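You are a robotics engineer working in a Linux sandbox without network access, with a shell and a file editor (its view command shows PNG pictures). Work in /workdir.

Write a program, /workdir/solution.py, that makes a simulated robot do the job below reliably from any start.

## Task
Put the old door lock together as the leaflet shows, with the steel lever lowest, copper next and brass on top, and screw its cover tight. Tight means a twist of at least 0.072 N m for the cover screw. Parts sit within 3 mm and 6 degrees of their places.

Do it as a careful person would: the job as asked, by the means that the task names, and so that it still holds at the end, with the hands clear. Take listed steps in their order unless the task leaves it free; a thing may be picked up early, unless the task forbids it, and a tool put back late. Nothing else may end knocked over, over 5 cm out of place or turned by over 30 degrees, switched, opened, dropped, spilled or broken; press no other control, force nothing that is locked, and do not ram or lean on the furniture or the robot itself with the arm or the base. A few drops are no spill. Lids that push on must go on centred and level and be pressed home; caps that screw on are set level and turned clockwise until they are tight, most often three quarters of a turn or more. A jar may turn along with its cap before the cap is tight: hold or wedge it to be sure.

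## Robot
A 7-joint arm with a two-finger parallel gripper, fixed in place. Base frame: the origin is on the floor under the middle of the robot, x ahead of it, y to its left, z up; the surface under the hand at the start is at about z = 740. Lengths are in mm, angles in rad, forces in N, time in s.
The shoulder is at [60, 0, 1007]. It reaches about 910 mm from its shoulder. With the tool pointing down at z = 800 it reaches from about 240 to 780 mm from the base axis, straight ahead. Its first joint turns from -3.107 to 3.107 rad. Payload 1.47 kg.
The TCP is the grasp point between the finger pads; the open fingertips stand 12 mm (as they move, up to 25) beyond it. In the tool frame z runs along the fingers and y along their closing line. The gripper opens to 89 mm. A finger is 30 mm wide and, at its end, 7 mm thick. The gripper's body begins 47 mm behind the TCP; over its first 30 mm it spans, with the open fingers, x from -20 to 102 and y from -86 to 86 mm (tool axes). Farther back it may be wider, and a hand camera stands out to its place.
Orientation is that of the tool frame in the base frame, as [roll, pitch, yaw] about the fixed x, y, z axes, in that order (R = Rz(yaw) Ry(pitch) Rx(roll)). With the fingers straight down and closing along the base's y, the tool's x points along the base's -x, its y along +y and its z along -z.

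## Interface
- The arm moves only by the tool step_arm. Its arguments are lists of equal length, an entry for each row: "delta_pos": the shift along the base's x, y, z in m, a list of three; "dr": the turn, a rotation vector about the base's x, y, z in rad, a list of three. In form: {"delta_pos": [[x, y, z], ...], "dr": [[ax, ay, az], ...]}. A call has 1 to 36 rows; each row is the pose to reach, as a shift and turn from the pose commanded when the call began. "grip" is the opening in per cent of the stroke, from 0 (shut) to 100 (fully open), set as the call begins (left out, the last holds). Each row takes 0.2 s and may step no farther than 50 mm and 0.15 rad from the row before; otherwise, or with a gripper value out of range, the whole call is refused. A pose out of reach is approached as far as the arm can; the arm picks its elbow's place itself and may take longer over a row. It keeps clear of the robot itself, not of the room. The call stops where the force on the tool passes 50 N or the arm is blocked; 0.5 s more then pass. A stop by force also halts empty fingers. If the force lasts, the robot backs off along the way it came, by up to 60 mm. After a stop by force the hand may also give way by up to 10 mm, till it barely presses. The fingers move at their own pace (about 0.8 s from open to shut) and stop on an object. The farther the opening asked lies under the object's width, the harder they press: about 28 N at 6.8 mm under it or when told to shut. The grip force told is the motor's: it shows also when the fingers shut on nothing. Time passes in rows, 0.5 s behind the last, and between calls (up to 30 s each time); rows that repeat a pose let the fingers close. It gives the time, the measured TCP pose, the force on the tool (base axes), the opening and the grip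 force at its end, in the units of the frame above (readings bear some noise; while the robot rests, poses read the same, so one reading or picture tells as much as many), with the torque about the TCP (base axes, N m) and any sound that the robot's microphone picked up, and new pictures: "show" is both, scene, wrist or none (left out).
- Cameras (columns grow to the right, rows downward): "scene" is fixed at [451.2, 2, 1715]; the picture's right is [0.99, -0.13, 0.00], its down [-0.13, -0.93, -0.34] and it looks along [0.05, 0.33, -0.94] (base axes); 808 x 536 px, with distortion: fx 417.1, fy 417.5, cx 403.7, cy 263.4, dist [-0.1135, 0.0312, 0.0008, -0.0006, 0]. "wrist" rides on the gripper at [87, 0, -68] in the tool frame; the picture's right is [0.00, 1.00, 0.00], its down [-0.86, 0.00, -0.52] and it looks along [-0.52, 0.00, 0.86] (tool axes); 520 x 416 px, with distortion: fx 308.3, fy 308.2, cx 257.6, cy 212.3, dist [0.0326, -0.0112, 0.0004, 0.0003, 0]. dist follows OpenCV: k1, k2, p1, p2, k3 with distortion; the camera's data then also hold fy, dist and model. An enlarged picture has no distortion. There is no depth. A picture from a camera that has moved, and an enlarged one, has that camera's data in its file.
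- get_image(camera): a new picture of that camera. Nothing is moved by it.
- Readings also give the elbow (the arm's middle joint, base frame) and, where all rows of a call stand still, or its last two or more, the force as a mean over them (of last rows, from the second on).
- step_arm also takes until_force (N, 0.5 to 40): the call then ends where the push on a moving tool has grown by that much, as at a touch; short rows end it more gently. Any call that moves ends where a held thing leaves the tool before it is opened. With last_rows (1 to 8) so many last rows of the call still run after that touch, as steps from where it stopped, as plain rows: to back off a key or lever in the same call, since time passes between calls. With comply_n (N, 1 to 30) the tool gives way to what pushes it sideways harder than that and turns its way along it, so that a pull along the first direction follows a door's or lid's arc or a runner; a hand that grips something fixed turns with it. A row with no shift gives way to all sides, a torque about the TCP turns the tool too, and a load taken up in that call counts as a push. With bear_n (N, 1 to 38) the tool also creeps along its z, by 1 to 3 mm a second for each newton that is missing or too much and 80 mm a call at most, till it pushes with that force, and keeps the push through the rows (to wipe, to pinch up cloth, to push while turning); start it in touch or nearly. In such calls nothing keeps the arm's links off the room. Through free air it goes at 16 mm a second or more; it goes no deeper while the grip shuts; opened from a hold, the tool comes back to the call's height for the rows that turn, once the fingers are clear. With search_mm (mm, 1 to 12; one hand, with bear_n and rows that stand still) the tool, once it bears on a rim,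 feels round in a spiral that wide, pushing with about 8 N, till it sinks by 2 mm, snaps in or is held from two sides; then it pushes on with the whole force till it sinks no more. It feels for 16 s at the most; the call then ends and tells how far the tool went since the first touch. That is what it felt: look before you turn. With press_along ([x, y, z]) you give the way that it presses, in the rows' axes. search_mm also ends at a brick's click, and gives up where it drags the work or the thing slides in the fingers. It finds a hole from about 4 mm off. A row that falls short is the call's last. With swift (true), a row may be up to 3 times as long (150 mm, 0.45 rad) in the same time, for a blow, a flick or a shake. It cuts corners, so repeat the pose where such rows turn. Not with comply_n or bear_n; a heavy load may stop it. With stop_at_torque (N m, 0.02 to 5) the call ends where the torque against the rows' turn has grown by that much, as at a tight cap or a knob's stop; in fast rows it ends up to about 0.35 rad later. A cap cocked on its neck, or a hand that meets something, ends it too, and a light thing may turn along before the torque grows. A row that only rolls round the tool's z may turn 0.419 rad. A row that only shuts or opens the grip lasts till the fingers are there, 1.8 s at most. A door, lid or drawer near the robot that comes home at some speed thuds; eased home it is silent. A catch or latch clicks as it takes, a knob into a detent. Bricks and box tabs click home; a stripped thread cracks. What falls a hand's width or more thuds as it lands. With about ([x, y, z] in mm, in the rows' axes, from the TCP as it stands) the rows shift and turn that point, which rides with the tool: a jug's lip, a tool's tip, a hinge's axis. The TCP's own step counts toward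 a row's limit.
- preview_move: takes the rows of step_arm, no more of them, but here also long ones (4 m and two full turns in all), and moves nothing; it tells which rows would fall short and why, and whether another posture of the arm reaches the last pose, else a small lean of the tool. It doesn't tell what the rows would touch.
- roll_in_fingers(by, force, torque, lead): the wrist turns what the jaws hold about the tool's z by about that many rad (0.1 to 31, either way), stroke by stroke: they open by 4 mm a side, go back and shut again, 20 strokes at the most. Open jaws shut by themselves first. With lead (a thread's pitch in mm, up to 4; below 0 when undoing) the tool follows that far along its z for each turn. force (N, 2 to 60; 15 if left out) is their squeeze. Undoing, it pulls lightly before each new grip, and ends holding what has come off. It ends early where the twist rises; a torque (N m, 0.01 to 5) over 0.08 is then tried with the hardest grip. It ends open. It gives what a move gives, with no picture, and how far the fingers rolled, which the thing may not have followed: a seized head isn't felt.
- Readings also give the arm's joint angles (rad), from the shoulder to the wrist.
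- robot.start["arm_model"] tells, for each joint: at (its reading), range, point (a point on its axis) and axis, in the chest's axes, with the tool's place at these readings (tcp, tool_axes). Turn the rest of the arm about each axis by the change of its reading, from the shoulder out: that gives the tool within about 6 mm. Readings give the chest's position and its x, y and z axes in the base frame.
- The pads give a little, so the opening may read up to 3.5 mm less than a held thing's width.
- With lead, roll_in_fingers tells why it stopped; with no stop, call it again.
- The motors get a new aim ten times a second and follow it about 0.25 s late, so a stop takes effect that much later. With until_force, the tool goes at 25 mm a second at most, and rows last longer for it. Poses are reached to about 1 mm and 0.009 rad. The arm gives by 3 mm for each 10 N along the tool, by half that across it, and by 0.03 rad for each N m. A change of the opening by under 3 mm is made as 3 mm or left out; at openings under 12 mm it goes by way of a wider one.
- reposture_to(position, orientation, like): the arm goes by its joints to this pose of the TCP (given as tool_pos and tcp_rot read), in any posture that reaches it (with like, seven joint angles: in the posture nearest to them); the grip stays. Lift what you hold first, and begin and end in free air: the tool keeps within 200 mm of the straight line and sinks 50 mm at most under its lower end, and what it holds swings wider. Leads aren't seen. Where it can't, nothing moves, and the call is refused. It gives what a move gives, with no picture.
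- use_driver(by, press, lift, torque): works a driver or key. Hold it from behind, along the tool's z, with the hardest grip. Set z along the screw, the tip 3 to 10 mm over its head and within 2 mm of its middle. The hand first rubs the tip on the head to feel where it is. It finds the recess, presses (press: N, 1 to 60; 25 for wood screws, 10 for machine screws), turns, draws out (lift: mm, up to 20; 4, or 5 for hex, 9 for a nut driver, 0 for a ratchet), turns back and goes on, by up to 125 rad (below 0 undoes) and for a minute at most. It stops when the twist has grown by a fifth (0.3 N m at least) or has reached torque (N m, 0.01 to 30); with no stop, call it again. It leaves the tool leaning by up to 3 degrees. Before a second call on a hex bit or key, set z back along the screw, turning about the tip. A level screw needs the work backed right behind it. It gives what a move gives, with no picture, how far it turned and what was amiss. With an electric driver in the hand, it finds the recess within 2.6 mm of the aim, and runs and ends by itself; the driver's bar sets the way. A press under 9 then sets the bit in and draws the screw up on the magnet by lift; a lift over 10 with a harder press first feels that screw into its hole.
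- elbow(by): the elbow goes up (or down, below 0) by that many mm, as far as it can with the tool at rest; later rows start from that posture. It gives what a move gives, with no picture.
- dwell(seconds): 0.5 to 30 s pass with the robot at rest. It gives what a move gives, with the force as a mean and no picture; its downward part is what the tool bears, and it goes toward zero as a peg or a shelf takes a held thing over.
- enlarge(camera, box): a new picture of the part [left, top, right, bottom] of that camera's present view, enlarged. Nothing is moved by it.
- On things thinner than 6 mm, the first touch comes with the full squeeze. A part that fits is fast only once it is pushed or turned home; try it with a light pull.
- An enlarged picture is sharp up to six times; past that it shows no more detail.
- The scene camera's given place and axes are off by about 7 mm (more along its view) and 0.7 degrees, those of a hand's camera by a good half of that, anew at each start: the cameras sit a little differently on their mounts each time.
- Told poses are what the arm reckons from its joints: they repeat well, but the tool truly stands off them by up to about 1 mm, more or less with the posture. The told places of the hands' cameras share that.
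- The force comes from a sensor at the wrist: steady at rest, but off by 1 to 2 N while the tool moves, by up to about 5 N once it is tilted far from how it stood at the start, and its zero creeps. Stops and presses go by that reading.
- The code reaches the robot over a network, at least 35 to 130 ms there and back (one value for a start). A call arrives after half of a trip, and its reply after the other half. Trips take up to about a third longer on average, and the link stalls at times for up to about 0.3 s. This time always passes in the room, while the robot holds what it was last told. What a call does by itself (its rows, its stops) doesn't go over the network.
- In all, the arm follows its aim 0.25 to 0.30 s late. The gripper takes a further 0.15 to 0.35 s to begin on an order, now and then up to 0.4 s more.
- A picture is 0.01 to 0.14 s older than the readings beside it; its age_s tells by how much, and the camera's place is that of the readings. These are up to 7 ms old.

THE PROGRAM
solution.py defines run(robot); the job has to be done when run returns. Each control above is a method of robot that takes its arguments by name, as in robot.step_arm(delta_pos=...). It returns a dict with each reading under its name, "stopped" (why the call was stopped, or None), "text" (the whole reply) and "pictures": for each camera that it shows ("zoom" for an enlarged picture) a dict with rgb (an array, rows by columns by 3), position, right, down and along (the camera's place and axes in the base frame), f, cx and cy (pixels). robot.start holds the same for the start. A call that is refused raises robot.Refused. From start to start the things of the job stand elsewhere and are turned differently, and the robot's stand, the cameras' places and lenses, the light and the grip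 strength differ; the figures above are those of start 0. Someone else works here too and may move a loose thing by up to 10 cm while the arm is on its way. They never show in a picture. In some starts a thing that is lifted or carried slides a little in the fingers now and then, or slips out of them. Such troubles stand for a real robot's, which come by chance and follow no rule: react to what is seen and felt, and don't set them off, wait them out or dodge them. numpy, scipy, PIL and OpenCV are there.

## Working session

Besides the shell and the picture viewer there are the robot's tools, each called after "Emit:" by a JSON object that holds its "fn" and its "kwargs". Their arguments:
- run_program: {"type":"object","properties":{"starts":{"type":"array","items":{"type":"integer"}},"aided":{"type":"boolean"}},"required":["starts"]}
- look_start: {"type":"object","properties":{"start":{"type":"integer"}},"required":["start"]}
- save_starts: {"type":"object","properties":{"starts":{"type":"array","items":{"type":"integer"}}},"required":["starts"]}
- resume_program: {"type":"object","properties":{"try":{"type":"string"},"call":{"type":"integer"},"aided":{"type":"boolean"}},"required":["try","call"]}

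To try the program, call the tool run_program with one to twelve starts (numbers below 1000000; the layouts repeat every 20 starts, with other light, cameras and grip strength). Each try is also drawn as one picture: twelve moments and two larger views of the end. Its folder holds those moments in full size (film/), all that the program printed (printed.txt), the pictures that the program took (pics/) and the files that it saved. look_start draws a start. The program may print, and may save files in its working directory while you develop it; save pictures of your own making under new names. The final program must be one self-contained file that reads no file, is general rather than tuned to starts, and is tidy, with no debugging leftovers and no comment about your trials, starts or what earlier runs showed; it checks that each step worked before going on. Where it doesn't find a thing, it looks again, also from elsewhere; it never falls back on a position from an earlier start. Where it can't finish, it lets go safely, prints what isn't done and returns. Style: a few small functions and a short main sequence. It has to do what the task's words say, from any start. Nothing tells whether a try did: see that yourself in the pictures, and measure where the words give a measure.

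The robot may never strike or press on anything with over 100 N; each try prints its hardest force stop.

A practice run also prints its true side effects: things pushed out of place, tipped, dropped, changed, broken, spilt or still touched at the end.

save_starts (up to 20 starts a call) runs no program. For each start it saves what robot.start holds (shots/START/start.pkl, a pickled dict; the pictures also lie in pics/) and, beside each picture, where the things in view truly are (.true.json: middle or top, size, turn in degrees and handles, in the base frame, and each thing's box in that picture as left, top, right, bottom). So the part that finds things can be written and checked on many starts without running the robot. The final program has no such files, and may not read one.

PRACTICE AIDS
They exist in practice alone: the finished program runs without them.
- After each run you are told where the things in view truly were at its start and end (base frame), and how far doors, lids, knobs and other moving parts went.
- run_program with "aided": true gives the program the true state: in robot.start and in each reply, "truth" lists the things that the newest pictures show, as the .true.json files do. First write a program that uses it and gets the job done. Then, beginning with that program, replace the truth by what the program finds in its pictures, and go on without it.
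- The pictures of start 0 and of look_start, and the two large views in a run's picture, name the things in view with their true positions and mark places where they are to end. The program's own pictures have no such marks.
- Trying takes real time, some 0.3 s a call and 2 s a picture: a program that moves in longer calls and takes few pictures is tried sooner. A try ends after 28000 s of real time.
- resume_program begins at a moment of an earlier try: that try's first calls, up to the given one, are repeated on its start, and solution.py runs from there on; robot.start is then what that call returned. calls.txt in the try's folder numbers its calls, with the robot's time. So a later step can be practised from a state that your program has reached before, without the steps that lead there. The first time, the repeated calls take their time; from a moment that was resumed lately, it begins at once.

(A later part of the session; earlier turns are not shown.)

```bash
cd /workdir; for s in 1 2 3 5 6 7 8 9 10 11 12 13; do echo "=== $s"; grep -E 'Mishap|STOP|SOUND|Not done|put together|Traceback' runs/015_start$s/printed.txt | cut -c1-170 | head -14; done
```

```text
=== 1
   STOP stopped in row 3: the held thing left the tool; the commanded pose is now the measured one t 762.9 F [0.6, -0.3, 0.7] M [0.0, 0.09, 0.0] w 0.0
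Mishap with the screw: stopped in row 3: the held thing left the tool; the commanded pose is now the measured one
   STOP stopped in row 3: the held thing left the tool; the commanded pose is now the measured one t 784.3 F [0.5, -0.3, 0.9] M [0.02, 0.06, -0.01] w 0.0
Mishap with the screw: stopped in row 3: the held thing left the tool; the commanded pose is now the measured one
   STOP stopped in row 3: the held thing left the tool; the commanded pose is now the measured one t 828.0 F [0.7, -0.7, 0.8] M [0.07, 0.11, 0.0] w 0.0
Mishap with the screw: stopped in row 3: the held thing left the tool; the commanded pose is now the measured one
The lock is put together; its screw held 0.26 N m.
=== 2
   STOP stopped in row 6: the held thing left the tool; the commanded pose is now the measured one t 405.4 F [0.3, 0.4, 0.5] M [-0.06, 0.03, -0.01] w 0.0
Mishap with the brass lever: it is not in the fingers
Mishap with the brass lever: it was no longer where it had been seen
   STOP stopped in row 3: the held thing left the tool; the commanded pose is now the measured one t 815.2 F [0.5, 0.3, 2.0] M [-0.05, 0.04, -0.01] w 0.0
Mishap with the screw: stopped in row 3: the held thing left the tool; the commanded pose is now the measured one
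   STOP stopped in row 5: the held thing left the tool; the commanded pose is now the measured one t 867.4 F [0.3, 0.4, 1.5] M [-0.06, 0.04, -0.02] w 0.0
Mishap with the screw: stopped in row 5: the held thing left the tool; the commanded pose is now the measured one
   STOP stopped in row 4: the held thing left the tool; the commanded pose is now the measured one t 895.1 F [0.7, 0.4, 2.0] M [-0.04, 0.03, -0.01] w 0.0
Mishap with the screw: stopped in row 4: the held thing left the tool; the commanded pose is now the measured one
   STOP stopped in row 5: the held thing left the tool; the commanded pose is now the measured one t 961.7 F [0.6, 0.5, 1.6] M [-0.09, 0.06, -0.02] w 0.0
Mishap with the screw: stopped in row 5: the held thing left the tool; the commanded pose is now the measured one
   STOP stopped in row 6: the held thing left the tool; the commanded pose is now the measured one t 989.1 F [0.4, 0.5, 1.7] M [-0.09, 0.05, -0.03] w 0.0
Mishap with the screw: stopped in row 6: the held thing left the tool; the commanded pose is now the measured one
   STOP stopped in row 3: the held thing left the tool; the commanded pose is now the measured one t 991.4 F [0.6, 0.4, 0.7] M [-0.08, 0.08, -0.02] w 4.0
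=== 3
Mishap with the dead bolt: it was not found
Mishap with the dead bolt: it was not found
Mishap with the dead bolt: it was not found
Mishap with the dead bolt: it was not found
Mishap with the dead bolt: it was not found
   STOP stopped in row 10: it sank and bears again, or is held from two sides; the commanded pose is now the measured one t 701.9 F [0.3, 0.6, 1.5] M [0.03, -0.08, 0.03] 
   STOP stopped in row 6: the held thing left the tool; the commanded pose is now the measured one t 997.1 F [0.1, -0.1, 1.4] M [0.06, -0.01, 0.01] w 0.0
Mishap with the screw: stopped in row 6: the held thing left the tool; the commanded pose is now the measured one
   STOP stopped in row 8: the held thing left the tool; the commanded pose is now the measured one t 1026.0 F [-0.3, -0.1, 1.7] M [0.02, -0.04, 0.0] w 0.0
Mishap with the screw: stopped in row 8: the held thing left the tool; the commanded pose is now the measured one
   STOP stopped in row 4: the held thing left the tool; the commanded pose is now the measured one t 1062.8 F [-0.2, -0.5, 1.8] M [0.06, -0.01, 0.0] w 0.0
Mishap with the screw: stopped in row 4: the held thing left the tool; the commanded pose is now the measured one
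   STOP stopped in row 3: the held thing left the tool; the commanded pose is now the measured one t 1138.3 F [0.0, -0.5, 1.8] M [0.04, 0.01, 0.01] w 0.0
Mishap with the screw: stopped in row 3: the held thing left the tool; the commanded pose is now the measured one
=== 5
   STOP stopped in row 2: the arm was blocked (arm near the robot's body); the commanded pose is now the measured one t 777.3 F [0.3, 0.1, 0.8] M [-0.08, 0.09, -0.04] w 3
Mishap with the screwdriver: stopped in row 2: the arm was blocked (arm near the robot's body); the commanded pose is now the measured one
   STOP stopped in row 2: the arm was blocked (arm near the robot's body); the commanded pose is now the measured one t 850.9 F [1.0, -0.4, 1.6] M [0.02, 0.16, 0.02] w 33
Mishap with the screwdriver: stopped in row 2: the arm was blocked (arm near the robot's body); the commanded pose is now the measured one
   STOP stopped in row 2: the arm was blocked (arm near the robot's body); the commanded pose is now the measured one t 926.5 F [1.1, -0.7, 2.3] M [-0.02, 0.21, 0.0] w 33
Mishap with the screwdriver: stopped in row 2: the arm was blocked (arm near the robot's body); the commanded pose is now the measured one
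   STOP stopped in row 2: the arm was blocked (arm near the robot's body); the commanded pose is now the measured one t 999.7 F [1.0, 0.0, 1.5] M [-0.06, 0.17, 0.0] w 33.
Mishap with the screwdriver: stopped in row 2: the arm was blocked (arm near the robot's body); the commanded pose is now the measured one
   STOP stopped in row 2: the arm was blocked (arm near the robot's body); the commanded pose is now the measured one t 1072.5 F [1.4, 0.4, 0.0] M [-0.1, 0.19, -0.04] w 3
Mishap with the screwdriver: stopped in row 2: the arm was blocked (arm near the robot's body); the commanded pose is now the measured one
   STOP stopped in row 2: the arm was blocked (arm near the robot's body); the commanded pose is now the measured one t 1143.3 F [0.8, 0.0, 2.6] M [-0.15, 0.15, -0.05] w 
Mishap with the screwdriver: stopped in row 2: the arm was blocked (arm near the robot's body); the commanded pose is now the measured one
Not done: screw, rose, knob, key; the screwdriver could not be handled
=== 6
   STOP stopped in row 10: it sank and bears again, or is held from two sides; the commanded pose is now the measured one t 454.5 F [0.1, 0.0, 0.7] M [0.08, -0.09, -0.02]
   STOP stopped in row 5: the held thing left the tool; the commanded pose is now the measured one t 750.2 F [-0.6, -1.0, 1.2] M [0.13, -0.09, -0.03] w 0.0
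Mishap with the screw: stopped in row 5: the held thing left the tool; the commanded pose is now the measured one
   STOP stopped in row 3: the held thing left the tool; the commanded pose is now the measured one t 752.3 F [-0.8, -0.9, 0.3] M [0.13, -0.12, -0.03] w 3.9
   STOP stopped in row 6: the held thing left the tool; the commanded pose is now the measured one t 783.7 F [-0.1, -0.8, 1.2] M [0.14, -0.06, -0.04] w 0.0
Mishap with the screw: stopped in row 6: the held thing left the tool; the commanded pose is now the measured one
   STOP stopped in row 3: the held thing left the tool; the commanded pose is now the measured one t 785.8 F [-0.4, -1.0, 0.4] M [0.13, -0.05, -0.04] w 3.9
   STOP stopped in row 6: the held thing left the tool; the commanded pose is now the measured one t 841.3 F [0.0, -1.2, 1.3] M [0.17, -0.01, -0.03] w 0.0
Mishap with the screw: stopped in row 6: the held thing left the tool; the commanded pose is now the measured one
   STOP stopped in row 3: the held thing left the tool; the commanded pose is now the measured one t 876.0 F [0.0, -0.6, 0.9] M [0.13, -0.05, -0.04] w 0.0
Mishap with the screw: stopped in row 3: the held thing left the tool; the commanded pose is now the measured one
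   STOP stopped in row 3: the held thing left the tool; the commanded pose is now the measured one t 878.1 F [-0.3, -0.9, 0.0] M [0.12, -0.04, -0.04] w 3.9
   STOP stopped in row 3: the held thing left the tool; the commanded pose is now the measured one t 900.0 F [-0.1, -0.9, 3.0] M [0.07, -0.07, -0.03] w 0.0
Mishap with the screw: stopped in row 3: the held thing left the tool; the commanded pose is now the measured one
=== 7
   STOP stopped in row 2: the arm was blocked (arm near the robot's body); the commanded pose is now the measured one t 870.7 F [0.6, -0.3, 0.0] M [0.02, 0.06, -0.01] w 3
Mishap with the screwdriver: stopped in row 2: the arm was blocked (arm near the robot's body); the commanded pose is now the measured one
   STOP stopped in row 2: the arm was blocked (arm near the robot's body); the commanded pose is now the measured one t 945.2 F [0.6, -0.9, 1.0] M [0.0, 0.13, -0.01] w 33
Mishap with the screwdriver: stopped in row 2: the arm was blocked (arm near the robot's body); the commanded pose is now the measured one
   STOP stopped in row 2: the arm was blocked (arm near the robot's body); the commanded pose is now the measured one t 1019.3 F [0.3, -0.7, 1.2] M [0.03, -0.06, 0.0] w 3
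Mishap with the screwdriver: stopped in row 2: the arm was blocked (arm near the robot's body); the commanded pose is now the measured one
   STOP stopped in row 2: the arm was blocked (arm near the robot's body); the commanded pose is now the measured one t 1092.4 F [0.2, -0.6, 0.0] M [0.04, 0.03, 0.01] w 3
Mishap with the screwdriver: stopped in row 2: the arm was blocked (arm near the robot's body); the commanded pose is now the measured one
   STOP stopped in row 1: the arm was blocked (arm near the robot's body); the commanded pose is now the measured one t 1166.5 F [0.5, -0.3, 0.6] M [0.06, -0.06, 0.06] w 
Mishap with the screwdriver: stopped in row 1: the arm was blocked (arm near the robot's body); the commanded pose is now the measured one
   STOP stopped in row 2: the arm was blocked (arm near the robot's body); the commanded pose is now the measured one t 1241.0 F [0.4, -0.6, -0.4] M [0.03, 0.1, 0.03] w 3
Mishap with the screwdriver: stopped in row 2: the arm was blocked (arm near the robot's body); the commanded pose is now the measured one
Not done: screw, rose, knob, key; the screwdriver could not be handled
=== 8
   STOP stopped in row 10: it sank and bears again, or is held from two sides; the commanded pose is now the measured one t 507.7 F [0.3, 0.5, 0.8] M [-0.06, -0.05, -0.01
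The lock is put together; its screw held 0.21 N m.
=== 9
   STOP stopped in row 8: the held thing left the tool; the commanded pose is now the measured one t 314.4 F [0.1, 0.0, -0.3] M [-0.01, 0.03, 0.01] w 0.0
Mishap with the latch bolt: it is not in the fingers
Mishap with the latch bolt: it was no longer where it had been seen
   STOP stopped in row 10: it sank and bears again, or is held from two sides; the commanded pose is now the measured one t 530.3 F [1.1, 1.3, -3.2] M [-0.15, 0.02, -0.06
   STOP stopped in row 10: it sank and bears again, or is held from two sides; the commanded pose is now the measured one t 567.4 F [0.5, 0.4, -0.1] M [0.05, -0.02, 0.01]
   STOP stopped in row 3: the held thing left the tool; the commanded pose is now the measured one t 874.4 F [-0.3, -0.3, 0.2] M [-0.01, 0.03, 0.01] w 0.0
Mishap with the screw: stopped in row 3: the held thing left the tool; the commanded pose is now the measured one
   STOP stopped in row 3: the held thing left the tool; the commanded pose is now the measured one t 898.2 F [0.0, -0.9, -0.1] M [0.05, 0.05, 0.0] w 0.0
Mishap with the screw: stopped in row 3: the held thing left the tool; the commanded pose is now the measured one
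   STOP stopped in row 8: the held thing left the tool; the commanded pose is now the measured one t 1010.3 F [0.5, 0.2, -0.8] M [0.02, 0.12, 0.05] w 0.0
Mishap with the screwdriver: stopped in row 8: the held thing left the tool; the commanded pose is now the measured one
Mishap with the screwdriver: it was no longer where it had been seen
The lock is put together; its screw held 0.22 N m.
=== 10
Mishap with the latch bolt: it was no longer where it had been seen
   STOP stopped in row 10: it sank and bears again, or is held from two sides; the commanded pose is now the measured one t 380.9 F [-1.0, 0.2, 0.2] M [-0.03, -0.04, -0.0
   STOP stopped in row 10: it sank and bears again, or is held from two sides; the commanded pose is now the measured one t 524.6 F [0.3, -0.1, 0.4] M [-0.02, -0.07, 0.0]
   STOP stopped in row 4: the held thing left the tool; the commanded pose is now the measured one t 823.6 F [-0.4, 0.5, 0.9] M [-0.08, -0.08, 0.01] w 0.0
Mishap with the screw: stopped in row 4: the held thing left the tool; the commanded pose is now the measured one
   STOP stopped in row 3: the held thing left the tool; the commanded pose is now the measured one t 824.5 F [-0.1, 0.4, 1.0] M [-0.04, -0.09, 0.01] w 3.9
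   STOP stopped in row 3: the held thing left the tool; the commanded pose is now the measured one t 849.3 F [-0.3, 0.2, 0.6] M [0.0, -0.03, 0.01] w 0.0
Mishap with the screw: stopped in row 3: the held thing left the tool; the commanded pose is now the measured one
   STOP stopped in row 3: the held thing left the tool; the commanded pose is now the measured one t 850.5 F [-0.7, -0.1, 0.5] M [-0.01, -0.02, 0.01] w 3.9
   STOP stopped in row 3: the held thing left the tool; the commanded pose is now the measured one t 874.7 F [-0.1, -0.1, 2.5] M [-0.04, -0.04, 0.02] w 0.0
Mishap with the screw: stopped in row 3: the held thing left the tool; the commanded pose is now the measured one
   STOP stopped in row 3: the force on the tool passed its limit at 50 N (the readings are from after the stop); the commanded pose is now the measured one t 896.7 F [-0.
Mishap with the screw: stopped in row 3: the force on the tool passed its limit at 50 N (the readings are from after the stop); the commanded pose is now the measured one
   STOP stopped in row 9: the held thing left the tool; the commanded pose is now the measured one t 940.0 F [0.0, 0.3, 0.5] M [-0.01, 0.0, 0.01] w 0.0
=== 11
Mishap with the hub: it was no longer where it had been seen
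   STOP stopped in row 10: it sank and bears again, or is held from two sides; the commanded pose is now the measured one t 482.1 F [0.6, 0.6, 1.4] M [0.0, -0.03, 0.01] w
   STOP stopped in row 1: the arm was blocked (arm near the robot's body); the commanded pose is now the measured one t 809.3 F [0.1, 0.2, 0.0] M [-0.02, 0.02, 0.01] w 33
Mishap with the screwdriver: stopped in row 1: the arm was blocked (arm near the robot's body); the commanded pose is now the measured one
   STOP stopped in row 2: the arm was blocked (arm near the robot's body); the commanded pose is now the measured one t 883.6 F [0.5, -0.5, 0.3] M [-0.03, 0.04, 0.05] w 3
Mishap with the screwdriver: stopped in row 2: the arm was blocked (arm near the robot's body); the commanded pose is now the measured one
   STOP stopped in row 1: the arm was blocked (arm near the robot's body); the commanded pose is now the measured one t 958.0 F [0.6, -0.6, 0.7] M [-0.01, 0.08, 0.04] w 3
Mishap with the screwdriver: stopped in row 1: the arm was blocked (arm near the robot's body); the commanded pose is now the measured one
   STOP stopped in row 1: the arm was blocked (arm near the robot's body); the commanded pose is now the measured one t 1030.0 F [0.9, -0.8, 1.0] M [0.07, 0.12, 0.07] w 3
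Mishap with the screwdriver: stopped in row 1: the arm was blocked (arm near the robot's body); the commanded pose is now the measured one
   STOP stopped in row 1: the arm was blocked (arm near the robot's body); the commanded pose is now the measured one t 1103.0 F [1.0, -0.5, 0.6] M [0.03, 0.02, 0.07] w 3
Mishap with the screwdriver: stopped in row 1: the arm was blocked (arm near the robot's body); the commanded pose is now the measured one
   STOP stopped in row 2: the arm was blocked (arm near the robot's body); the commanded pose is now the measured one t 1174.6 F [0.9, -0.5, -0.6] M [0.06, 0.12, 0.07] w 
Mishap with the screwdriver: stopped in row 2: the arm was blocked (arm near the robot's body); the commanded pose is now the measured one
=== 12
   STOP stopped in row 3: the held thing left the tool; the commanded pose is now the measured one t 782.3 F [-0.6, 1.2, 0.3] M [-0.05, -0.09, -0.02] w 0.0
Mishap with the screw: stopped in row 3: the held thing left the tool; the commanded pose is now the measured one
   STOP stopped in row 3: the held thing left the tool; the commanded pose is now the measured one t 784.4 F [-0.6, 0.5, -0.5] M [-0.08, -0.07, -0.01] w 0.0
   STOP stopped in row 4: the held thing left the tool; the commanded pose is now the measured one t 816.9 F [-0.6, 0.3, 0.3] M [-0.12, -0.04, -0.01] w 0.0
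Mishap with the screw: stopped in row 4: the held thing left the tool; the commanded pose is now the measured one
   STOP stopped in row 3: the held thing left the tool; the commanded pose is now the measured one t 851.1 F [-0.6, 0.6, 2.5] M [0.0, -0.09, 0.0] w 0.0
Mishap with the screw: stopped in row 3: the held thing left the tool; the commanded pose is now the measured one
   STOP stopped in row 6: the held thing left the tool; the commanded pose is now the measured one t 889.2 F [-0.2, 1.2, 0.6] M [-0.11, -0.1, -0.01] w 0.0
Mishap with the screw: stopped in row 6: the held thing left the tool; the commanded pose is now the measured one
   STOP stopped in row 6: the held thing left the tool; the commanded pose is now the measured one t 916.3 F [-0.7, 1.0, 0.8] M [-0.09, -0.1, -0.01] w 0.0
Mishap with the screw: stopped in row 6: the held thing left the tool; the commanded pose is now the measured one
   STOP stopped in row 3: the held thing left the tool; the commanded pose is now the measured one t 917.4 F [-0.2, 0.4, 0.6] M [-0.08, -0.09, 0.0] w 4.1
   STOP stopped in row 12: the held thing left the tool; the commanded pose is now the measured one t 1132.7 F [-0.8, 0.1, -0.1] M [-0.05, -0.1, -0.02] w 20.0
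Mishap with the rose: stopped in row 12: the held thing left the tool; the commanded pose is now the measured one
=== 13
   STOP stopped in row 7: the held thing left the tool; the commanded pose is now the measured one t 364.1 F [0.7, -0.7, -0.9] M [0.11, 0.11, 0.01] w 0.0
Mishap with the brass lever: it is not in the fingers
Mishap with the brass lever: it was no longer where it had been seen
   STOP stopped in row 5: the held thing left the tool; the commanded pose is now the measured one t 811.5 F [1.2, -1.2, 0.9] M [0.04, 0.06, 0.05] w 0.0
Mishap with the screwdriver: stopped in row 5: the held thing left the tool; the commanded pose is now the measured one
Mishap with the screwdriver: it was no longer where it had been seen
Mishap with the screwdriver: the fingers did not shut on it
The lock is put together; its screw held 0.19 N m.
```

```bash
cd /workdir; grep -v '^      \[' runs/015_start2/printed.txt | grep -v guess | sed -n '/== pick screw/,$p' | cut -c1-220 | head -40; grep -n '' runs/015_start2/calls.txt | sed -n '395,470p' | cut -c1-200
```

```text
== pick screw 500.7
   plan (0, 0, 15) lean [ 0. -0.  0.] roll 77 clash [0, 0]
   lowered 0.48 [-0.09  0.22] t 512.0 F [-0.1, 0.1, 0.2] M [-0.02, -0.01, 0.01] w 17.7
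   held [-0.25  0.22 -0.01] [ 0.03 -0.24  0.  ] t 516.0 F [0.1, 0.0, 0.1] M [-0.01, 0.02, -0.02] w 8.7
== put screw 516.0
   held [0.13 0.9  0.09] [-0.08 -0.09 -0.01] t 520.1 F [0.1, 0.0, 0.3] M [-0.01, 0.01, -0.01] w 8.7
   lowered 0.13 [-0.31 -0.33] t 526.6 F [0.9, -1.2, 0.6] M [0.0, 0.01, 0.01] w 8.7
   check
== run down 530.3
   lowered -0.26 [0.39 0.55] t 544.6 F [-0.1, -0.1, 1.0] M [-0.02, 0.0, -0.01] w 17.7
   STOP stopped in row 3: the held thing left the tool; the commanded pose is now the measured one t 815.2 F [0.5, 0.3, 2.0] M [-0.05, 0.04, -0.01] w 0.0
Mishap with the screw: stopped in row 3: the held thing left the tool; the commanded pose is now the measured one
== run down 818.9
   lowered -0.26 [ 0.03 -0.11] t 832.8 F [0.2, -0.4, 1.9] M [-0.01, 0.07, -0.02] w 18.1
   STOP stopped in row 5: the held thing left the tool; the commanded pose is now the measured one t 867.4 F [0.3, 0.4, 1.5] M [-0.06, 0.04, -0.02] w 0.0
Mishap with the screw: stopped in row 5: the held thing left the tool; the commanded pose is now the measured one
== run down 871.1
   lowered -0.36 [-0.27  0.28] t 885.4 F [0.0, -0.1, 1.6] M [-0.04, 0.02, -0.01] w 18.1
   STOP stopped in row 4: the held thing left the tool; the commanded pose is now the measured one t 895.1 F [0.7, 0.4, 2.0] M [-0.04, 0.03, -0.01] w 0.0
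Mishap with the screw: stopped in row 4: the held thing left the tool; the commanded pose is now the measured one
== run down 898.6
   lowered -0.56 [0.37 0.22] t 912.5 F [0.3, 0.1, 1.8] M [-0.09, 0.07, -0.02] w 18.1
   STOP stopped in row 5: the held thing left the tool; the commanded pose is now the measured one t 961.7 F [0.6, 0.5, 1.6] M [-0.09, 0.06, -0.02] w 0.0
Mishap with the screw: stopped in row 5: the held thing left the tool; the commanded pose is now the measured one
== run down 965.0
   lowered -0.46 [-0.18  0.25] t 978.9 F [-0.4, -0.5, 4.4] M [-0.07, 0.03, -0.01] w 18.1
   STOP stopped in row 6: the held thing left the tool; the commanded pose is now the measured one t 989.1 F [0.4, 0.5, 1.7] M [-0.09, 0.05, -0.03] w 0.0
Mishap with the screw: stopped in row 6: the held thing left the tool; the commanded pose is now the measured one
   STOP stopped in row 3: the held thing left the tool; the commanded pose is now the measured one t 991.4 F [0.6, 0.4, 0.7] M [-0.08, 0.08, -0.02] w 4.0
== run down 991.4
   lowered -0.26 [0.49 0.89] t 1005.7 F [0.2, -0.2, 1.6] M [-0.04, 0.08, -0.02] w 17.7
   STOP stopped in row 2: the held thing left the tool; the commanded pose is now the measured one t 1014.4 F [0.2, 0.1, 3.8] M [-0.06, 0.05, -0.01] w 0.0
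Mishap with the screw: stopped in row 2: the held thing left the tool; the commanded pose is now the measured one
   STOP stopped in row 3: the held thing left the tool; the commanded pose is now the measured one t 1016.6 F [0.5, 0.4, 0.8] M [-0.07, 0.05, -0.03] w 4.0
Not done: screw, rose, knob, key; the screw could not be handled
395:395 719.1 s step_arm
396:396 720.5 s step_arm
397:397 723.0 s step_arm
398:398 724.6 s step_arm
399:399 727.0 s step_arm
400:400 728.7 s step_arm
401:401 731.2 s step_arm
402:402 732.8 s step_arm
403:403 735.2 s step_arm
404:404 736.9 s step_arm
405:405 739.3 s step_arm
406:406 741.0 s step_arm
407:407 743.4 s step_arm
408:408 744.8 s step_arm
409:409 747.3 s step_arm
410:410 748.9 s step_arm
411:411 751.3 s step_arm
412:412 753.0 s step_arm
413:413 755.4 s step_arm
414:414 757.0 s step_arm
415:415 759.5 s step_arm
416:416 761.1 s step_arm
417:417 763.5 s step_arm
418:418 765.4 s step_arm
419:419 767.8 s step_arm
420:420 769.3 s step_arm
421:421 771.7 s step_arm
422:422 773.4 s step_arm
423:423 775.8 s step_arm
424:424 777.5 s step_arm
425:425 779.9 s step_arm
426:426 781.5 s step_arm
427:427 784.0 s step_arm
428:428 785.6 s step_arm
429:429 788.0 s step_arm
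430:430 789.6 s step_arm
431:431 792.1 s step_arm
432:432 793.5 s step_arm
433:433 796.0 s step_arm
434:434 797.8 s step_arm
435:435 800.2 s step_arm
436:436 801.7 s step_arm
437:437 804.1 s step_arm
438:438 805.8 s step_arm
439:439 808.2 s step_arm
440:440 809.6 s step_arm
441:441 812.0 s step_arm
442:442 813.7 s step_arm
443:443 815.2 s step_arm
444:444 816.9 s step_arm
445:445 818.9 s step_arm
446:446 820.6 s step_arm
447:447 823.0 s step_arm
448:448 823.1 s enlarge
449:449 824.6 s step_arm
450:450 825.8 s step_arm
451:451 827.1 s step_arm
452:452 828.3 s step_arm
453:453 829.5 s step_arm
454:454 831.0 s step_arm
455:455 832.8 s step_arm
456:456 834.0 s step_arm
457:457 835.3 s step_arm
458:458 836.5 s step_arm
459:459 837.8 s step_arm
460:460 839.6 s step_arm
461:461 842.9 s step_arm
462:462 845.3 s step_arm
463:463 847.8 s step_arm
464:464 849.4 s step_arm
465:465 851.8 s step_arm
466:466 853.3 s step_arm
467:467 855.7 s step_arm
468:468 857.3 s step_arm
469:469 859.8 s step_arm
470:470 861.2 s step_arm
```

```bash
cd /workdir; grep -v '^      \[' runs/015_start10/printed.txt | grep -v guess | sed -n '/== pick screw/,$p' | cut -c1-250 | head -70
```

```text
== pick screw 491.7
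   plan (0, 0, 15) lean [ 0. -0.  0.] roll 77 clash [0, 0]
   lowered 0.84 [-0.65  1.1 ] t 502.7 F [-0.3, 0.5, -0.8] M [-0.07, -0.04, 0.0] w 17.6
   held [-0.07  0.12  0.01] [ 0.03 -0.29  0.  ] t 506.7 F [-0.3, 0.0, -0.5] M [0.0, -0.03, 0.0] w 9.0
== put screw 506.7
   held [-0.45  0.21 -0.12] [ 0.13 -0.11 -0.  ] t 510.7 F [-0.1, 0.3, -0.6] M [-0.03, 0.0, 0.0] w 9.0
   lowered 10.83 [0.69 0.31] t 520.2 F [-0.4, 0.1, 0.3] M [-0.05, -0.02, 0.0] w 9.0
   STOP stopped in row 10: it sank and bears again, or is held from two sides; the commanded pose is now the measured one t 524.6 F [0.3, -0.1, 0.4] M [-0.02, -0.07, 0.0] w 9.0
   check
== run down 528.2
   lowered -0.24 [0.22 0.76] t 541.9 F [-0.3, -0.1, 0.4] M [0.0, -0.01, 0.0] w 17.6
   STOP stopped in row 4: the held thing left the tool; the commanded pose is now the measured one t 823.6 F [-0.4, 0.5, 0.9] M [-0.08, -0.08, 0.01] w 0.0
Mishap with the screw: stopped in row 4: the held thing left the tool; the commanded pose is now the measured one
   STOP stopped in row 3: the held thing left the tool; the commanded pose is now the measured one t 824.5 F [-0.1, 0.4, 1.0] M [-0.04, -0.09, 0.01] w 3.9
== run down 826.5
   lowered -0.24 [0.07 0.31] t 840.1 F [-0.8, -0.6, 3.4] M [-0.12, -0.02, 0.0] w 17.9
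   STOP stopped in row 3: the held thing left the tool; the commanded pose is now the measured one t 849.3 F [-0.3, 0.2, 0.6] M [0.0, -0.03, 0.01] w 0.0
Mishap with the screw: stopped in row 3: the held thing left the tool; the commanded pose is now the measured one
   STOP stopped in row 3: the held thing left the tool; the commanded pose is now the measured one t 850.5 F [-0.7, -0.1, 0.5] M [-0.01, -0.02, 0.01] w 3.9
== run down 852.5
   lowered -0.14 [0.58 0.85] t 865.9 F [-0.3, 0.4, 0.1] M [-0.06, -0.04, 0.02] w 17.9
   STOP stopped in row 3: the held thing left the tool; the commanded pose is now the measured one t 874.7 F [-0.1, -0.1, 2.5] M [-0.04, -0.04, 0.02] w 0.0
Mishap with the screw: stopped in row 3: the held thing left the tool; the commanded pose is now the measured one
== run down 879.2
   lowered -0.24 [-0.09  0.29] t 887.8 F [-0.5, 0.3, 0.3] M [-0.07, -0.04, 0.01] w 18.3
   STOP stopped in row 3: the force on the tool passed its limit at 50 N (the readings are from after the stop); the commanded pose is now the measured one t 896.7 F [-0.7, 0.3, 0.8] M [-0.08, -0.03, 0.02] w 0.0
Mishap with the screw: stopped in row 3: the force on the tool passed its limit at 50 N (the readings are from after the stop); the commanded pose is now the measured one
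== run down 900.5
   lowered -0.24 [-0.38  0.18] t 913.5 F [-0.5, 0.1, 0.5] M [-0.07, -0.03, 0.02] w 17.9
   STOP stopped in row 9: the held thing left the tool; the commanded pose is now the measured one t 940.0 F [0.0, 0.3, 0.5] M [-0.01, 0.0, 0.01] w 0.0
Mishap with the screw: stopped in row 9: the held thing left the tool; the commanded pose is now the measured one
== run down 943.8
   lowered -0.34 [0.23 0.47] t 958.5 F [-0.5, 0.0, 0.1] M [-0.03, -0.04, 0.01] w 17.9
   check
== pick screwdriver 1031.9
   plan (148, 0, -13) lean [ 0. 60. -0.] roll 94 clash [0, 0]
   lowered 0.60 [0.4 0.1] t 1049.0 F [1.1, 0.5, -2.4] M [0.23, 0.25, 0.16] w 41.7
   held [-0.48  0.03  0.1 ] [-0.47 -0.32  0.77] t 1053.0 F [0.7, 0.4, -3.3] M [0.21, 0.2, 0.11] w 33.5
== sweep 1053.0
   held [-0.12  0.82 -0.17] [-0.31  0.07  0.42] t 1061.7 F [-0.3, 0.0, -0.4] M [-0.01, -0.01, 0.01] w 33.5
   held [ 0.03  0.35 -0.09] [-0.04 -0.   -0.03] t 1065.8 F [-0.7, -0.2, -0.3] M [0.02, -0.04, 0.02] w 33.5
   lowered -1.62 [0.85 0.32] t 1077.4 F [-1.2, 0.0, 0.6] M [0.04, 0.0, -0.02] w 33.5
   turn 6 tip [-1.13  0.69 18.27] t 1078.4 F [-2.2, -0.9, 6.9] M [-0.12, 0.05, 0.02] w 33.5 [-0.627, -0.475, 1.545, 2.243, 0.178, 0.539, -2.482]
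   STOP stopped in row 2: the arm was blocked (arm near the robot's body); the commanded pose is now the measured one t 1079.3 F [-0.9, -0.6, 1.0] M [-0.08, 0.01, 0.01] w 33.5
Mishap with the screwdriver: stopped in row 2: the arm was blocked (arm near the robot's body); the commanded pose is now the measured one
== put screwdriver 1079.3
   held [ 1.14 -1.29 -0.1 ] [-0.03  0.4   0.17] t 1086.1 F [0.8, 0.7, -3.5] M [0.2, 0.23, 0.15] w 33.5
   lowered 0.66 [-0.04 -0.63] t 1100.8 F [0.9, 0.2, -1.9] M [0.17, 0.22, 0.15] w 33.5
== pick screwdriver 1104.2
   plan (148, 0, -13) lean [ 0. 60. -0.] roll 94 clash [0, 0]
   lowered 0.49 [0.63 0.19] t 1118.3 F [0.6, 0.7, -2.3] M [0.21, 0.22, 0.13] w 41.7
   held [0.01 0.27 0.33] [-0.58 -0.57  0.97] t 1122.3 F [0.8, 0.8, -3.4] M [0.19, 0.23, 0.16] w 33.5
== sweep 1122.3
   held [-0.56  0.96 -0.14] [-0.3  -0.06  0.38] t 1130.2 F [-0.1, 0.1, -0.2] M [-0.02, 0.04, 0.01] w 33.5
   held [-0.22 -0.31 -0.03] [ 0.07 -0.04 -0.15] t 1138.7 F [-0.4, -0.3, -0.6] M [0.04, -0.02, 0.04] w 33.5
   lowered -2.11 [1.11 0.04] t 1149.9 F [0.0, 0.3, -3.4] M [0.08, -0.04, -0.02] w 33.5
   turn 6 tip [ 0.1   1.58 18.35] t 1150.9 F [-1.9, -1.8, 11.8] M [-0.26, 0.01, 0.04] w 33.5 [-0.66, -0.454, 1.574, 2.22, 0.141, 0.562, -2.457]
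   turn 6 tip [ 0.31  2.03 18.24] t 1151.9 F [-1.2, -1.0, 8.4] M [-0.17, -0.05, 0.13] w 33.5 [-0.686, -0.489, 1.602, 2.187, 0.129, 0.614, -2.342]
   STOP stopped in row 2: the arm was blocked (arm near the robot's body); the commanded pose is now the measured one t 1152.8 F [-0.9, -0.1, -0.5] M [0.02, -0.08, 0.03] w 33.5
Mishap with the screwdriver: stopped in row 2: the arm was blocked (arm near the robot's body); the commanded pose is now the measured one
== put screwdriver 1152.8
   held [ 1.25 -0.94 -0.26] [ 0.21  0.75 -0.47] t 1159.4 F [0.6, 0.8, -3.4] M [0.19, 0.22, 0.14] w 33.5
   lowered 0.44 [ 0.08 -0.89] t 1174.1 F [0.9, 0.2, -1.7] M [0.19, 0.23, 0.16] w 33.5
== pick screwdriver 1177.7
   plan (148, 0, -13) lean [ 0. 60. -0.] roll 94 clash [0, 0]
   lowered 0.49 [0.34 0.12] t 1191.5 F [0.8, 0.8, -2.2] M [0.19, 0.24, 0.16] w 41.7
   held [-0.72 -0.57  0.25] [-0.29 -0.69  0.5 ] t 1195.9 F [1.1, 0.8, -3.5] M [0.2, 0.27, 0.19] w 33.5
== sweep 1195.9
   held [-0.52  1.01 -0.16] [-0.3  -0.04  0.37] t 1203.8 F [-0.5, -0.2, -0.5] M [0.03, -0.03, 0.03] w 33.5
   held [ 0.02 -0.4  -0.11] [ 0.04  0.04 -0.12] t 1212.8 F [-0.3, 0.4, -0.1] M [-0.05, 0.02, -0.01] w 33.5
```

```bash
cd /workdir; for s in 1 8 9 12 13 5 7 11; do echo "=== $s"; grep -E 'turn [06] |== sweep|STOP.*blocked' runs/015_start$s/printed.txt | cut -c1-200 | awk 'NR<=3 || NR%4==0' | head -9; done
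```

```text
=== 1
== sweep 914.2
   turn 6 tip [-0.11  1.35 18.38] t 943.8 F [-0.2, -2.5, 7.7] M [-0.26, 0.05, 0.08] w 33.6 [0.293, 0.014, 0.691, 2.203, -0.639, 0.654, -1.901]
   turn 6 tip [ 0.24  1.36 18.38] t 944.8 F [-0.4, -2.5, 8.1] M [-0.3, 0.04, 0.1] w 33.6 [0.318, 0.056, 0.702, 2.149, -0.688, 0.752, -1.763]
   turn 6 tip [-0.04  1.76 18.56] t 945.7 F [0.1, -2.3, 7.5] M [-0.27, -0.05, 0.14] w 33.6 [0.346, 0.091, 0.705, 2.105, -0.723, 0.838, -1.632]
   turn 0 tip [ 0.43  1.71 18.11] t 949.7 F [-0.3, -1.8, 6.7] M [-0.28, 0.02, 0.06] w 33.6 [0.408, 0.187, 0.7, 1.983, -0.75, 1.026, -1.424]
   turn 6 tip [-0.54  1.66 17.98] t 953.6 F [-0.4, -1.8, 6.8] M [-0.27, 0.05, 0.37] w 33.6 [0.471, 0.271, 0.681, 1.871, -0.756, 1.182, -1.25]
=== 8
== sweep 804.7
   turn 6 tip [-0.34 -0.35 19.38] t 837.0 F [-0.9, -0.4, 6.8] M [-0.27, 0.03, -0.1] w 33.2 [-1.66, -0.01, 2.637, 2.197, -0.599, 0.651, -1.925]
   turn 6 tip [ 0.25 -0.27 19.48] t 838.0 F [-0.9, -0.5, 6.4] M [-0.26, -0.05, -0.1] w 33.2 [-1.639, -0.038, 2.634, 2.157, -0.593, 0.716, -1.82]
   turn 6 tip [-0.42 -0.22 19.33] t 839.1 F [-1.4, -1.0, 8.4] M [-0.35, -0.02, -0.1] w 33.2 [-1.618, -0.077, 2.628, 2.105, -0.572, 0.787, -1.735]
   turn 6 tip [ 0.16  0.23 19.38] t 843.3 F [-1.8, 0.1, 7.1] M [-0.31, 0.03, -0.09] w 33.2 [-1.559, -0.239, 2.588, 1.894, -0.443, 1.042, -1.435]
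   turn 6 tip [-0.22  0.25 19.42] t 847.5 F [-1.1, 0.2, 7.1] M [-0.28, 0.0, -0.06] w 33.2 [-1.567, -0.442, 2.532, 1.627, -0.243, 1.3, -1.208]
   turn 6 tip [ 0.09 -0.08 19.18] t 851.8 F [-1.1, 0.3, 7.4] M [-0.19, 0.06, -0.03] w 33.2 [-1.639, -0.644, 2.478, 1.335, -0.04, 1.566, -0.974]
   turn 6 tip [ 0.13 -0.91 17.29] t 884.9 F [-1.1, -0.9, 6.2] M [-0.29, 0.02, -0.09] w 32.8 [-1.424, -0.014, 2.398, 2.199, -0.569, 0.651, -1.946]
   turn 6 tip [-0.91 -1.12 16.51] t 889.2 F [-1.7, -0.6, 7.9] M [-0.27, 0.0, -0.07] w 32.5 [-1.361, -0.176, 2.375, 2.019, -0.456, 0.888, -1.606]
=== 9
== sweep 1005.7
== sweep 1056.6
   turn 6 tip [-1.02 -0.08 18.71] t 1086.3 F [0.5, -0.8, 7.3] M [-0.12, -0.22, -0.02] w 32.6 [-0.55, 0.562, 1.686, 2.183, -1.178, 0.972, -1.723]
   turn 6 tip [-0.44  0.53 18.88] t 1087.4 F [0.1, -1.4, 8.2] M [-0.23, -0.1, -0.04] w 32.6 [-0.496, 0.517, 1.648, 2.157, -1.145, 1.002, -1.625]
   turn 6 tip [-1.65  0.26 17.86] t 1091.8 F [-0.2, -0.5, 6.6] M [-0.18, -0.05, 0.12] w 32.6 [-0.157, 0.44, 1.386, 1.991, -1.025, 1.196, -1.29]
   turn 0 tip [-1.27  0.87 17.73] t 1096.0 F [-0.2, -0.7, 7.9] M [-0.24, -0.14, 0.12] w 32.6 [0.105, 0.506, 1.197, 1.81, -0.979, 1.405, -1.042]
   turn 0 tip [-1.66  1.09 17.97] t 1100.3 F [0.2, 0.1, 7.8] M [-0.32, -0.16, 0.12] w 32.6 [0.175, 0.538, 1.147, 1.742, -0.96, 1.47, -0.967]
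=== 12
== sweep 1035.7
   turn 6 tip [-1.41 -0.74 17.99] t 1065.5 F [-1.4, -0.5, 5.7] M [-0.27, 0.06, -0.08] w 33.6 [-1.176, -0.021, 2.155, 2.201, -0.597, 0.648, -1.955]
   turn 6 tip [-1.27 -0.25 18.11] t 1066.5 F [-1.2, -0.6, 7.2] M [-0.31, -0.02, 0.06] w 33.6 [-1.159, -0.072, 2.152, 2.159, -0.557, 0.702, -1.874]
   turn 6 tip [-1.45  0.08 17.94] t 1067.6 F [-1.5, -0.6, 7.6] M [-0.37, 0.01, 0.11] w 33.6 [-1.148, -0.122, 2.149, 2.115, -0.508, 0.756, -1.806]
   turn 6 tip [-2.27  0.41 17.86] t 1071.6 F [-1.4, -0.5, 7.6] M [-0.28, 0.06, 0.2] w 33.6 [-1.152, -0.236, 2.149, 2.018, -0.384, 0.867, -1.7]
   turn 0 tip [-2.18  0.48 17.88] t 1075.7 F [-1.7, -0.2, 7.3] M [-0.22, -0.03, 0.24] w 33.6 [-1.154, -0.284, 2.143, 1.972, -0.332, 0.92, -1.637]
=== 13
== sweep 807.2
== sweep 933.3
   turn 6 tip [ 0.33  0.64 15.66] t 959.9 F [1.7, -0.6, 7.0] M [-0.1, 0.14, 0.02] w 29.7 [-0.679, 0.12, 1.728, 2.258, -1.023, 0.709, -1.571]
   turn 6 tip [-0.75  0.82 15.26] t 961.1 F [-0.3, -1.2, 7.6] M [-0.1, 0.34, 0.03] w 29.7 [-0.639, -0.098, 1.662, 2.238, -0.754, 0.646, -1.639]
   turn 6 tip [-1.03  1.   15.44] t 965.3 F [0.2, -0.7, 7.4] M [-0.08, 0.17, 0.0] w 29.7 [-0.923, -0.417, 1.934, 2.012, -0.323, 0.881, -1.557]
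   turn 6 tip [-0.94  1.51 14.26] t 969.5 F [0.1, -0.2, 7.2] M [0.0, 0.2, -0.04] w 29.7 [-1.154, -0.67, 2.051, 1.676, -0.059, 1.232, -1.412]
   turn 6 tip [-0.36  2.04 14.52] t 973.7 F [0.9, 0.0, 7.5] M [0.0, 0.11, 0.03] w 29.7 [-1.41, -0.883, 2.103, 1.274, 0.141, 1.616, -1.203]
== sweep 985.5
   turn 6 tip [-1.38 -0.33 13.88] t 1011.8 F [-0.2, -1.5, 8.7] M [-0.22, 0.22, 0.26] w 29.7 [-0.869, -0.25, 1.897, 2.131, -0.517, 0.754, -1.611]
=== 5
== sweep 748.1
   STOP stopped in row 2: the arm was blocked (arm near the robot's body); the commanded pose is now the measured one t 777.3 F [0.3, 0.1, 0.8] M [-0.08, 0.09, -0.04] w 33.6
== sweep 820.0
   turn 6 tip [ 0.23  0.74 18.22] t 850.0 F [-0.2, -0.3, 6.0] M [-0.07, 0.44, 0.02] w 33.6 [-0.646, -0.469, 1.553, 2.229, 0.187, 0.553, -2.491]
   turn 6 tip [-0.03  1.03 18.2 ] t 925.6 F [0.8, -0.8, 6.5] M [-0.12, 0.14, 0.0] w 33.2 [-0.672, -0.494, 1.585, 2.196, 0.145, 0.604, -2.34]
   STOP stopped in row 2: the arm was blocked (arm near the robot's body); the commanded pose is now the measured one t 999.7 F [1.0, 0.0, 1.5] M [-0.06, 0.17, 0.0] w 33.6
== sweep 1114.7
=== 7
== sweep 838.9
   STOP stopped in row 2: the arm was blocked (arm near the robot's body); the commanded pose is now the measured one t 870.7 F [0.6, -0.3, 0.0] M [0.02, 0.06, -0.01] w 33.6
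== sweep 914.6
   turn 6 tip [ 0.11  0.45 18.41] t 944.3 F [-0.4, -1.7, 9.1] M [-0.31, 0.16, 0.09] w 33.2 [-0.649, -0.471, 1.555, 2.227, 0.206, 0.552, -2.508]
   STOP stopped in row 2: the arm was blocked (arm near the robot's body); the commanded pose is now the measured one t 1019.3 F [0.3, -0.7, 1.2] M [0.03, -0.06, 0.0] w 33.6
   turn 6 tip [-0.32  1.41 18.61] t 1164.7 F [-0.4, -2.1, 10.5] M [-0.13, 0.12, 0.06] w 33.6 [-0.646, -0.447, 1.557, 2.232, 0.145, 0.545, -2.45]
   STOP stopped in row 2: the arm was blocked (arm near the robot's body); the commanded pose is now the measured one t 1241.0 F [0.4, -0.6, -0.4] M [0.03, 0.1, 0.03] w 33.6
=== 11
== sweep 778.8
   turn 6 tip [ 0.61  0.39 18.29] t 808.6 F [-0.3, -0.8, 5.1] M [-0.17, 0.0, 0.0] w 33.3 [-0.646, -0.482, 1.548, 2.232, 0.229, 0.546, -2.517]
   STOP stopped in row 1: the arm was blocked (arm near the robot's body); the commanded pose is now the measured one t 809.3 F [0.1, 0.2, 0.0] M [-0.02, 0.02, 0.01] w 33.3
== sweep 853.6
   turn 6 tip [-0.54  0.46 18.34] t 956.3 F [-0.3, -1.8, 7.5] M [-0.04, 0.14, 0.08] w 33.6 [-0.653, -0.466, 1.562, 2.225, 0.175, 0.557, -2.487]
   turn 6 tip [ 0.08  1.89 17.78] t 1029.3 F [0.8, -1.1, 6.9] M [-0.04, 0.07, 0.08] w 33.6 [-0.646, -0.473, 1.555, 2.236, 0.182, 0.539, -2.478]
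   turn 6 tip [ 0.22  0.91 17.85] t 1102.3 F [0.3, -1.0, 6.9] M [-0.07, 0.1, 0.04] w 33.6 [-0.677, -0.478, 1.592, 2.199, 0.122, 0.597, -2.335]
   STOP stopped in row 2: the arm was blocked (arm near the robot's body); the commanded pose is now the measured one t 1174.6 F [0.9, -0.5, -0.6] M [0.06, 0.12, 0.07] w 33.6
```

```bash
cd /workdir; f() { grep -v guess runs/015_start$1/printed.txt | sed -n "/$2/,/$3/p" | cut -c1-200 | head -$4; }; f 2 '== pick brass' '== pick cover' 60; echo ------; f 9 '== pick latch' '== pick steel' 70
```

```text
== pick brass lever 390.0
   plan (-25, -2.0, -1.5) lean [ 0. -0.  0.] roll 68 clash [0, 0]
      [140] LEVER16 fit 0.86 at [-220. -132.   -5.] moved [0.05 1.13 0.43] [-0.3  -0.04 -0.09] 0.4s
      [141] LEVER16 fit 0.86 at [-220. -132.   -5.] moved [-0.06  0.13  0.09] [0.04 0.08 0.05] 0.2s
   lowered 0.63 [-0.52  0.76] t 401.9 F [0.2, 0.0, 0.3] M [-0.01, 0.03, 0.0] w 36.9
   STOP stopped in row 6: the held thing left the tool; the commanded pose is now the measured one t 405.4 F [0.3, 0.4, 0.5] M [-0.06, 0.03, -0.01] w 0.0
      [142] LEVER16 fit 0.23 at [-227. -133.   41.] moved [-6.77 -0.39  5.66] [-0.03  1.08 -0.13] 0.6s
      [143] LEVER16 fit 0.25 at [-227. -133.   41.] moved [-0.15 -0.07  0.08] [ 0.01  0.08 -0.15] 0.2s
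      [144] LEVER16 fit 0.29 at [-219. -134.   35.] moved [ 1.1  -1.18  0.23] [-0.    0.52  0.61] 0.2s
Mishap with the brass lever: it is not in the fingers
== pick brass lever 410.5
   plan (-25, -2.0, -1.5) lean [ 0. -0.  0.] roll 67 clash [0, 0]
      [145] LEVER16 fit 0.20 at [-227. -136.   35.] moved [-7.15 -2.71 -0.14] [-0.63 -3.13  0.96] 0.2s
  over [-220. -133.] 300
      [146] LEVER16 fit 0.77 at [-219. -133.   -5.] moved [0.59 0.24 0.57] [0.03 0.02 0.62] 0.3s
      [147] LEVER16 fit 0.12 at [-220. -130.   -5.] moved [0.37 3.32 0.05] [ 0.   -0.    3.74] 0.2s
    colour brass [87. 72. 34.] [0.83 0.39]
  found brass lever (array([179., 441., 756.]), -45)
Mishap with the brass lever: it was no longer where it had been seen
== pick brass lever 425.4
   plan (-25, -2.0, -1.5) lean [ 0. -0.  0.] roll 68 clash [0, 0]
      [148] LEVER16 fit 0.85 at [-220. -131.   -5.] moved [-0.26  1.22  0.15] [-0.46 -0.01 -0.1 ] 0.2s
      [149] LEVER16 fit 0.86 at [-220. -131.   -5.] moved [ 0.04 -0.01  0.13] [-0.01  0.07  0.04] 0.2s
   lowered -0.30 [-0.01  0.22] t 438.2 F [0.2, 0.1, 0.3] M [0.0, 0.05, -0.01] w 37.2
      [150] LEVER16 fit 0.80 at [-219. -131.   35.] moved [0.43 1.13 0.01] [ 0.02  0.05 -0.08] 0.4s
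      [151] LEVER16 fit 0.78 at [-219. -131.   35.] moved [ 0.    0.02 -0.01] [ 0.02  0.   -0.  ] 0.1s
      [152] LEVER16 fit 0.77 at [-219. -131.   35.] moved [0.41 1.14 0.03] [ 0.04  0.06 -0.1 ] 0.2s
   held [-0.42  1.13 -0.04] [-0.04  0.06  0.1 ] t 442.3 F [0.2, 0.2, -0.3] M [-0.02, 0.05, 0.0] w 27.9
== put brass lever 442.3
      [153] LEVER16 fit 0.76 at [ -1. -18.  24.] moved [-0.4  -0.1   0.06] [-0.04  0.    0.1 ] 0.6s
      [154] LEVER16 fit 0.76 at [ -1. -18.  24.] moved [-0. -0.  0.] [-0.01  0.   -0.  ] 0.3s
      [155] LEVER16 fit 0.76 at [ -1. -18.  24.] moved [-0.36 -0.1   0.  ] [-0.02 -0.04  0.1 ] 0.3s
   held [ 0.36 -0.1  -0.  ] [ 0.02 -0.04 -0.1 ] t 446.7 F [0.4, 0.4, 0.1] M [-0.06, 0.06, 0.0] w 27.9
      [156] CASE fit 0.63 at [-0.  0.  1.] moved [-0.05  0.28  0.06] [-0.05  0.    0.02] 0.8s
   lowered 0.60 [0.04 0.43] t 458.1 F [0.2, 0.3, 0.9] M [-0.01, 0.04, 0.0] w 27.9
   check
      [157] LEVER16 fit 0.82 at [  0. -18.  11.] moved [0.48 0.03 0.61] [-0.13  0.04 -0.15] 0.3s
== pick cover 461.8
------
== pick latch bolt 260.0
   plan (-20, 0, 1) lean [12. -0.  0.] roll 66 clash [0, 0]
      [125] LATCH fit 0.76 at [-223.  166.  -13.] moved [0.49 0.49 0.2 ] [ 0.   -0.11 -0.06] 0.3s
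      [126] LATCH fit 0.72 at [-223.  166.  -13.] moved [-0.05  0.06  0.12] [ 0.   -0.07 -0.03] 0.2s
   lowered 0.14 [ 0.11 -0.09] t 272.7 F [0.0, 0.2, 0.0] M [-0.04, 0.01, 0.02] w 25.5
      [127] LATCH fit 0.77 at [-223.  166.   27.] moved [ 0.76 -0.33 -0.57] [ 0.43 -0.32  0.02] 0.4s
      [128] LATCH fit 0.78 at [-223.  166.   27.] moved [ 0.01 -0.   -0.01] [ 0.12  0.   -0.01] 0.1s
      [129] LATCH fit 0.76 at [-223.  166.   27.] moved [ 0.19 -0.34 -0.1 ] [ 0.26 -0.11  0.05] 0.2s
   held [-0.24 -0.32  0.03] [-0.26 -0.1  -0.07] t 276.6 F [0.4, 0.4, -1.1] M [-0.06, 0.08, 0.02] w 19.0
== put latch bolt 276.6
      [130] LATCH fit 0.77 at [  1. 110.  10.] moved [ 0.15  0.36 -0.36] [ 0.1  -0.09  0.12] 0.6s
      [131] LATCH fit 0.76 at [  1. 110.  10.] moved [-0.01  0.   -0.  ] [ 0.03  0.02 -0.01] 0.2s
      [132] LATCH fit 0.76 at [  0. 110.  10.] moved [-0.15  0.31 -0.09] [0.03 0.03 0.12] 0.2s
   held [0.15 0.29 0.16] [-0.03  0.06 -0.11] t 281.1 F [0.4, -0.1, -1.2] M [0.01, 0.07, 0.03] w 19.0
      [133] CASE fit 0.59 at [ 0. -0.  1.] moved [ 0.09 -0.42  0.01] [ 0.03 -0.05 -0.02] 0.8s
   lowered 1.21 [0.69 0.38] t 294.5 F [0.2, -0.1, 0.4] M [-0.08, 0.04, 0.01] w 19.0
== pick latch bolt 298.2
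   plan (11, 0, 2) lean [ 0. -0.  0.] roll 94 clash [0, 0]
      [134] LATCH fit 0.87 at [ -1. 110. -13.] moved [ 0.02  0.38 -0.  ] [-0.   -0.02  0.05] 0.2s
      [135] LATCH fit 0.87 at [ -1. 110. -13.] moved [-0.04 -0.01 -0.03] [-0.   -0.01  0.  ] 0.3s
   lowered 0.32 [0.27 0.2 ] t 310.6 F [0.3, -0.2, 0.0] M [0.01, 0.05, 0.01] w 15.3
   STOP stopped in row 8: the held thing left the tool; the commanded pose is now the measured one t 314.4 F [0.1, 0.0, -0.3] M [-0.01, 0.03, 0.01] w 0.0
      [136] LATCH fit 0.21 at [ -3. 110.  29.] moved [-2.59 -0.22  2.34] [0.   4.71 1.07] 0.4s
      [137] LATCH fit 0.27 at [ -3. 108.  29.] moved [ 0.09 -1.28  0.06] [0.02 0.22 1.58] 0.1s
      [138] LATCH fit 0.18 at [ -1. 108.  26.] moved [-0.81 -1.46 -0.15] [ 0.09 -0.33  1.8 ] 0.1s
Mishap with the latch bolt: it is not in the fingers
== pick latch bolt 318.8
   plan (11, 0, 2) lean [ 0. -0.  0.] roll 94 clash [0, 0]
      [139] LATCH fit 0.15 at [  0. 111.  26.] moved [0.65 1.1  0.01] [ 0.    0.   -2.04] 0.2s
  over [ -0. 110.] 300
      [140] LATCH fit 0.89 at [ -3. 116. -13.] moved [-0.39  0.48  1.13] [ 0.01  0.14 -3.75] 0.3s
      [141] LATCH fit 0.32 at [ -7. 110. -14.] moved [-4.06 -5.8   0.07] [-0.09  0.01 -3.62] 0.2s
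  found latch bolt (array([508., 463., 748.]), -42)
Mishap with the latch bolt: it was no longer where it had been seen
== pick latch bolt 334.6
   plan (11, 0, 2) lean [ 0. -0.  0.] roll 96 clash [0, 0]
      [142] LATCH fit 0.85 at [ -3. 116. -13.] moved [0.13 0.63 0.29] [-0.   -0.11  0.04] 0.3s
      [143] LATCH fit 0.86 at [ -3. 117. -13.] moved [-0.16  0.15 -0.04] [ 0.   -0.05  0.01] 0.2s
   lowered 1.25 [-0.13  0.41] t 350.4 F [0.4, -0.1, -0.4] M [0.01, 0.07, 0.02] w 15.0
      [144] LATCH fit 0.72 at [ -4. 118.  25.] moved [-0.3   1.18 -1.47] [-0.25  2.82 -0.29] 0.4s
      [145] LATCH fit 0.70 at [ -4. 118.  25.] moved [ 0.05  0.17 -0.04] [ 0.04 -0.03  0.31] 0.1s
      [146] LATCH fit 0.84 at [ -3. 118.  27.] moved [ 0.31  1.47 -0.15] [ 0.07 -0.3   0.17] 0.1s
   held [-0.39  1.45  0.15] [-0.07 -0.3  -0.17] t 354.5 F [0.2, -0.2, -1.3] M [0.01, 0.02, 0.02] w 6.1
== put latch bolt 354.5
      [147] LATCH fit 0.77 at [-47.  29.  31.] moved [-0.26 -0.03 -0.03] [ 0.13 -0.05  0.08] 0.5s
      [148] LATCH fit 0.77 at [-47.  29.  31.] moved [-0.  0. -0.] [ 0.04  0.01 -0.  ] 0.3s
      [149] LATCH fit 0.77 at [-47.  29.  31.] moved [-0.26 -0.04 -0.04] [ 0.08 -0.04  0.08] 0.3s
   held [ 0.26 -0.04  0.04] [-0.08 -0.04 -0.08] t 358.1 F [0.0, 0.2, -1.2] M [-0.05, 0.0, 0.01] w 6.1
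      [150] CASE fit 0.65 at [0. 0. 1.] moved [0.09 0.11 0.19] [-0.09 -0.15 -0.02] 1.1s
   lowered 4.02 [-0.71  0.01] t 371.5 F [0.1, -0.3, 0.2] M [-0.03, 0.05, 0.01] w 6.1
   check
      [151] LATCH fit 0.87 at [-46.  30.   8.] moved [0.5  0.19 1.09] [ 0.06 -0.27 -0.24] 0.2s
== pick steel lever 375.2
```

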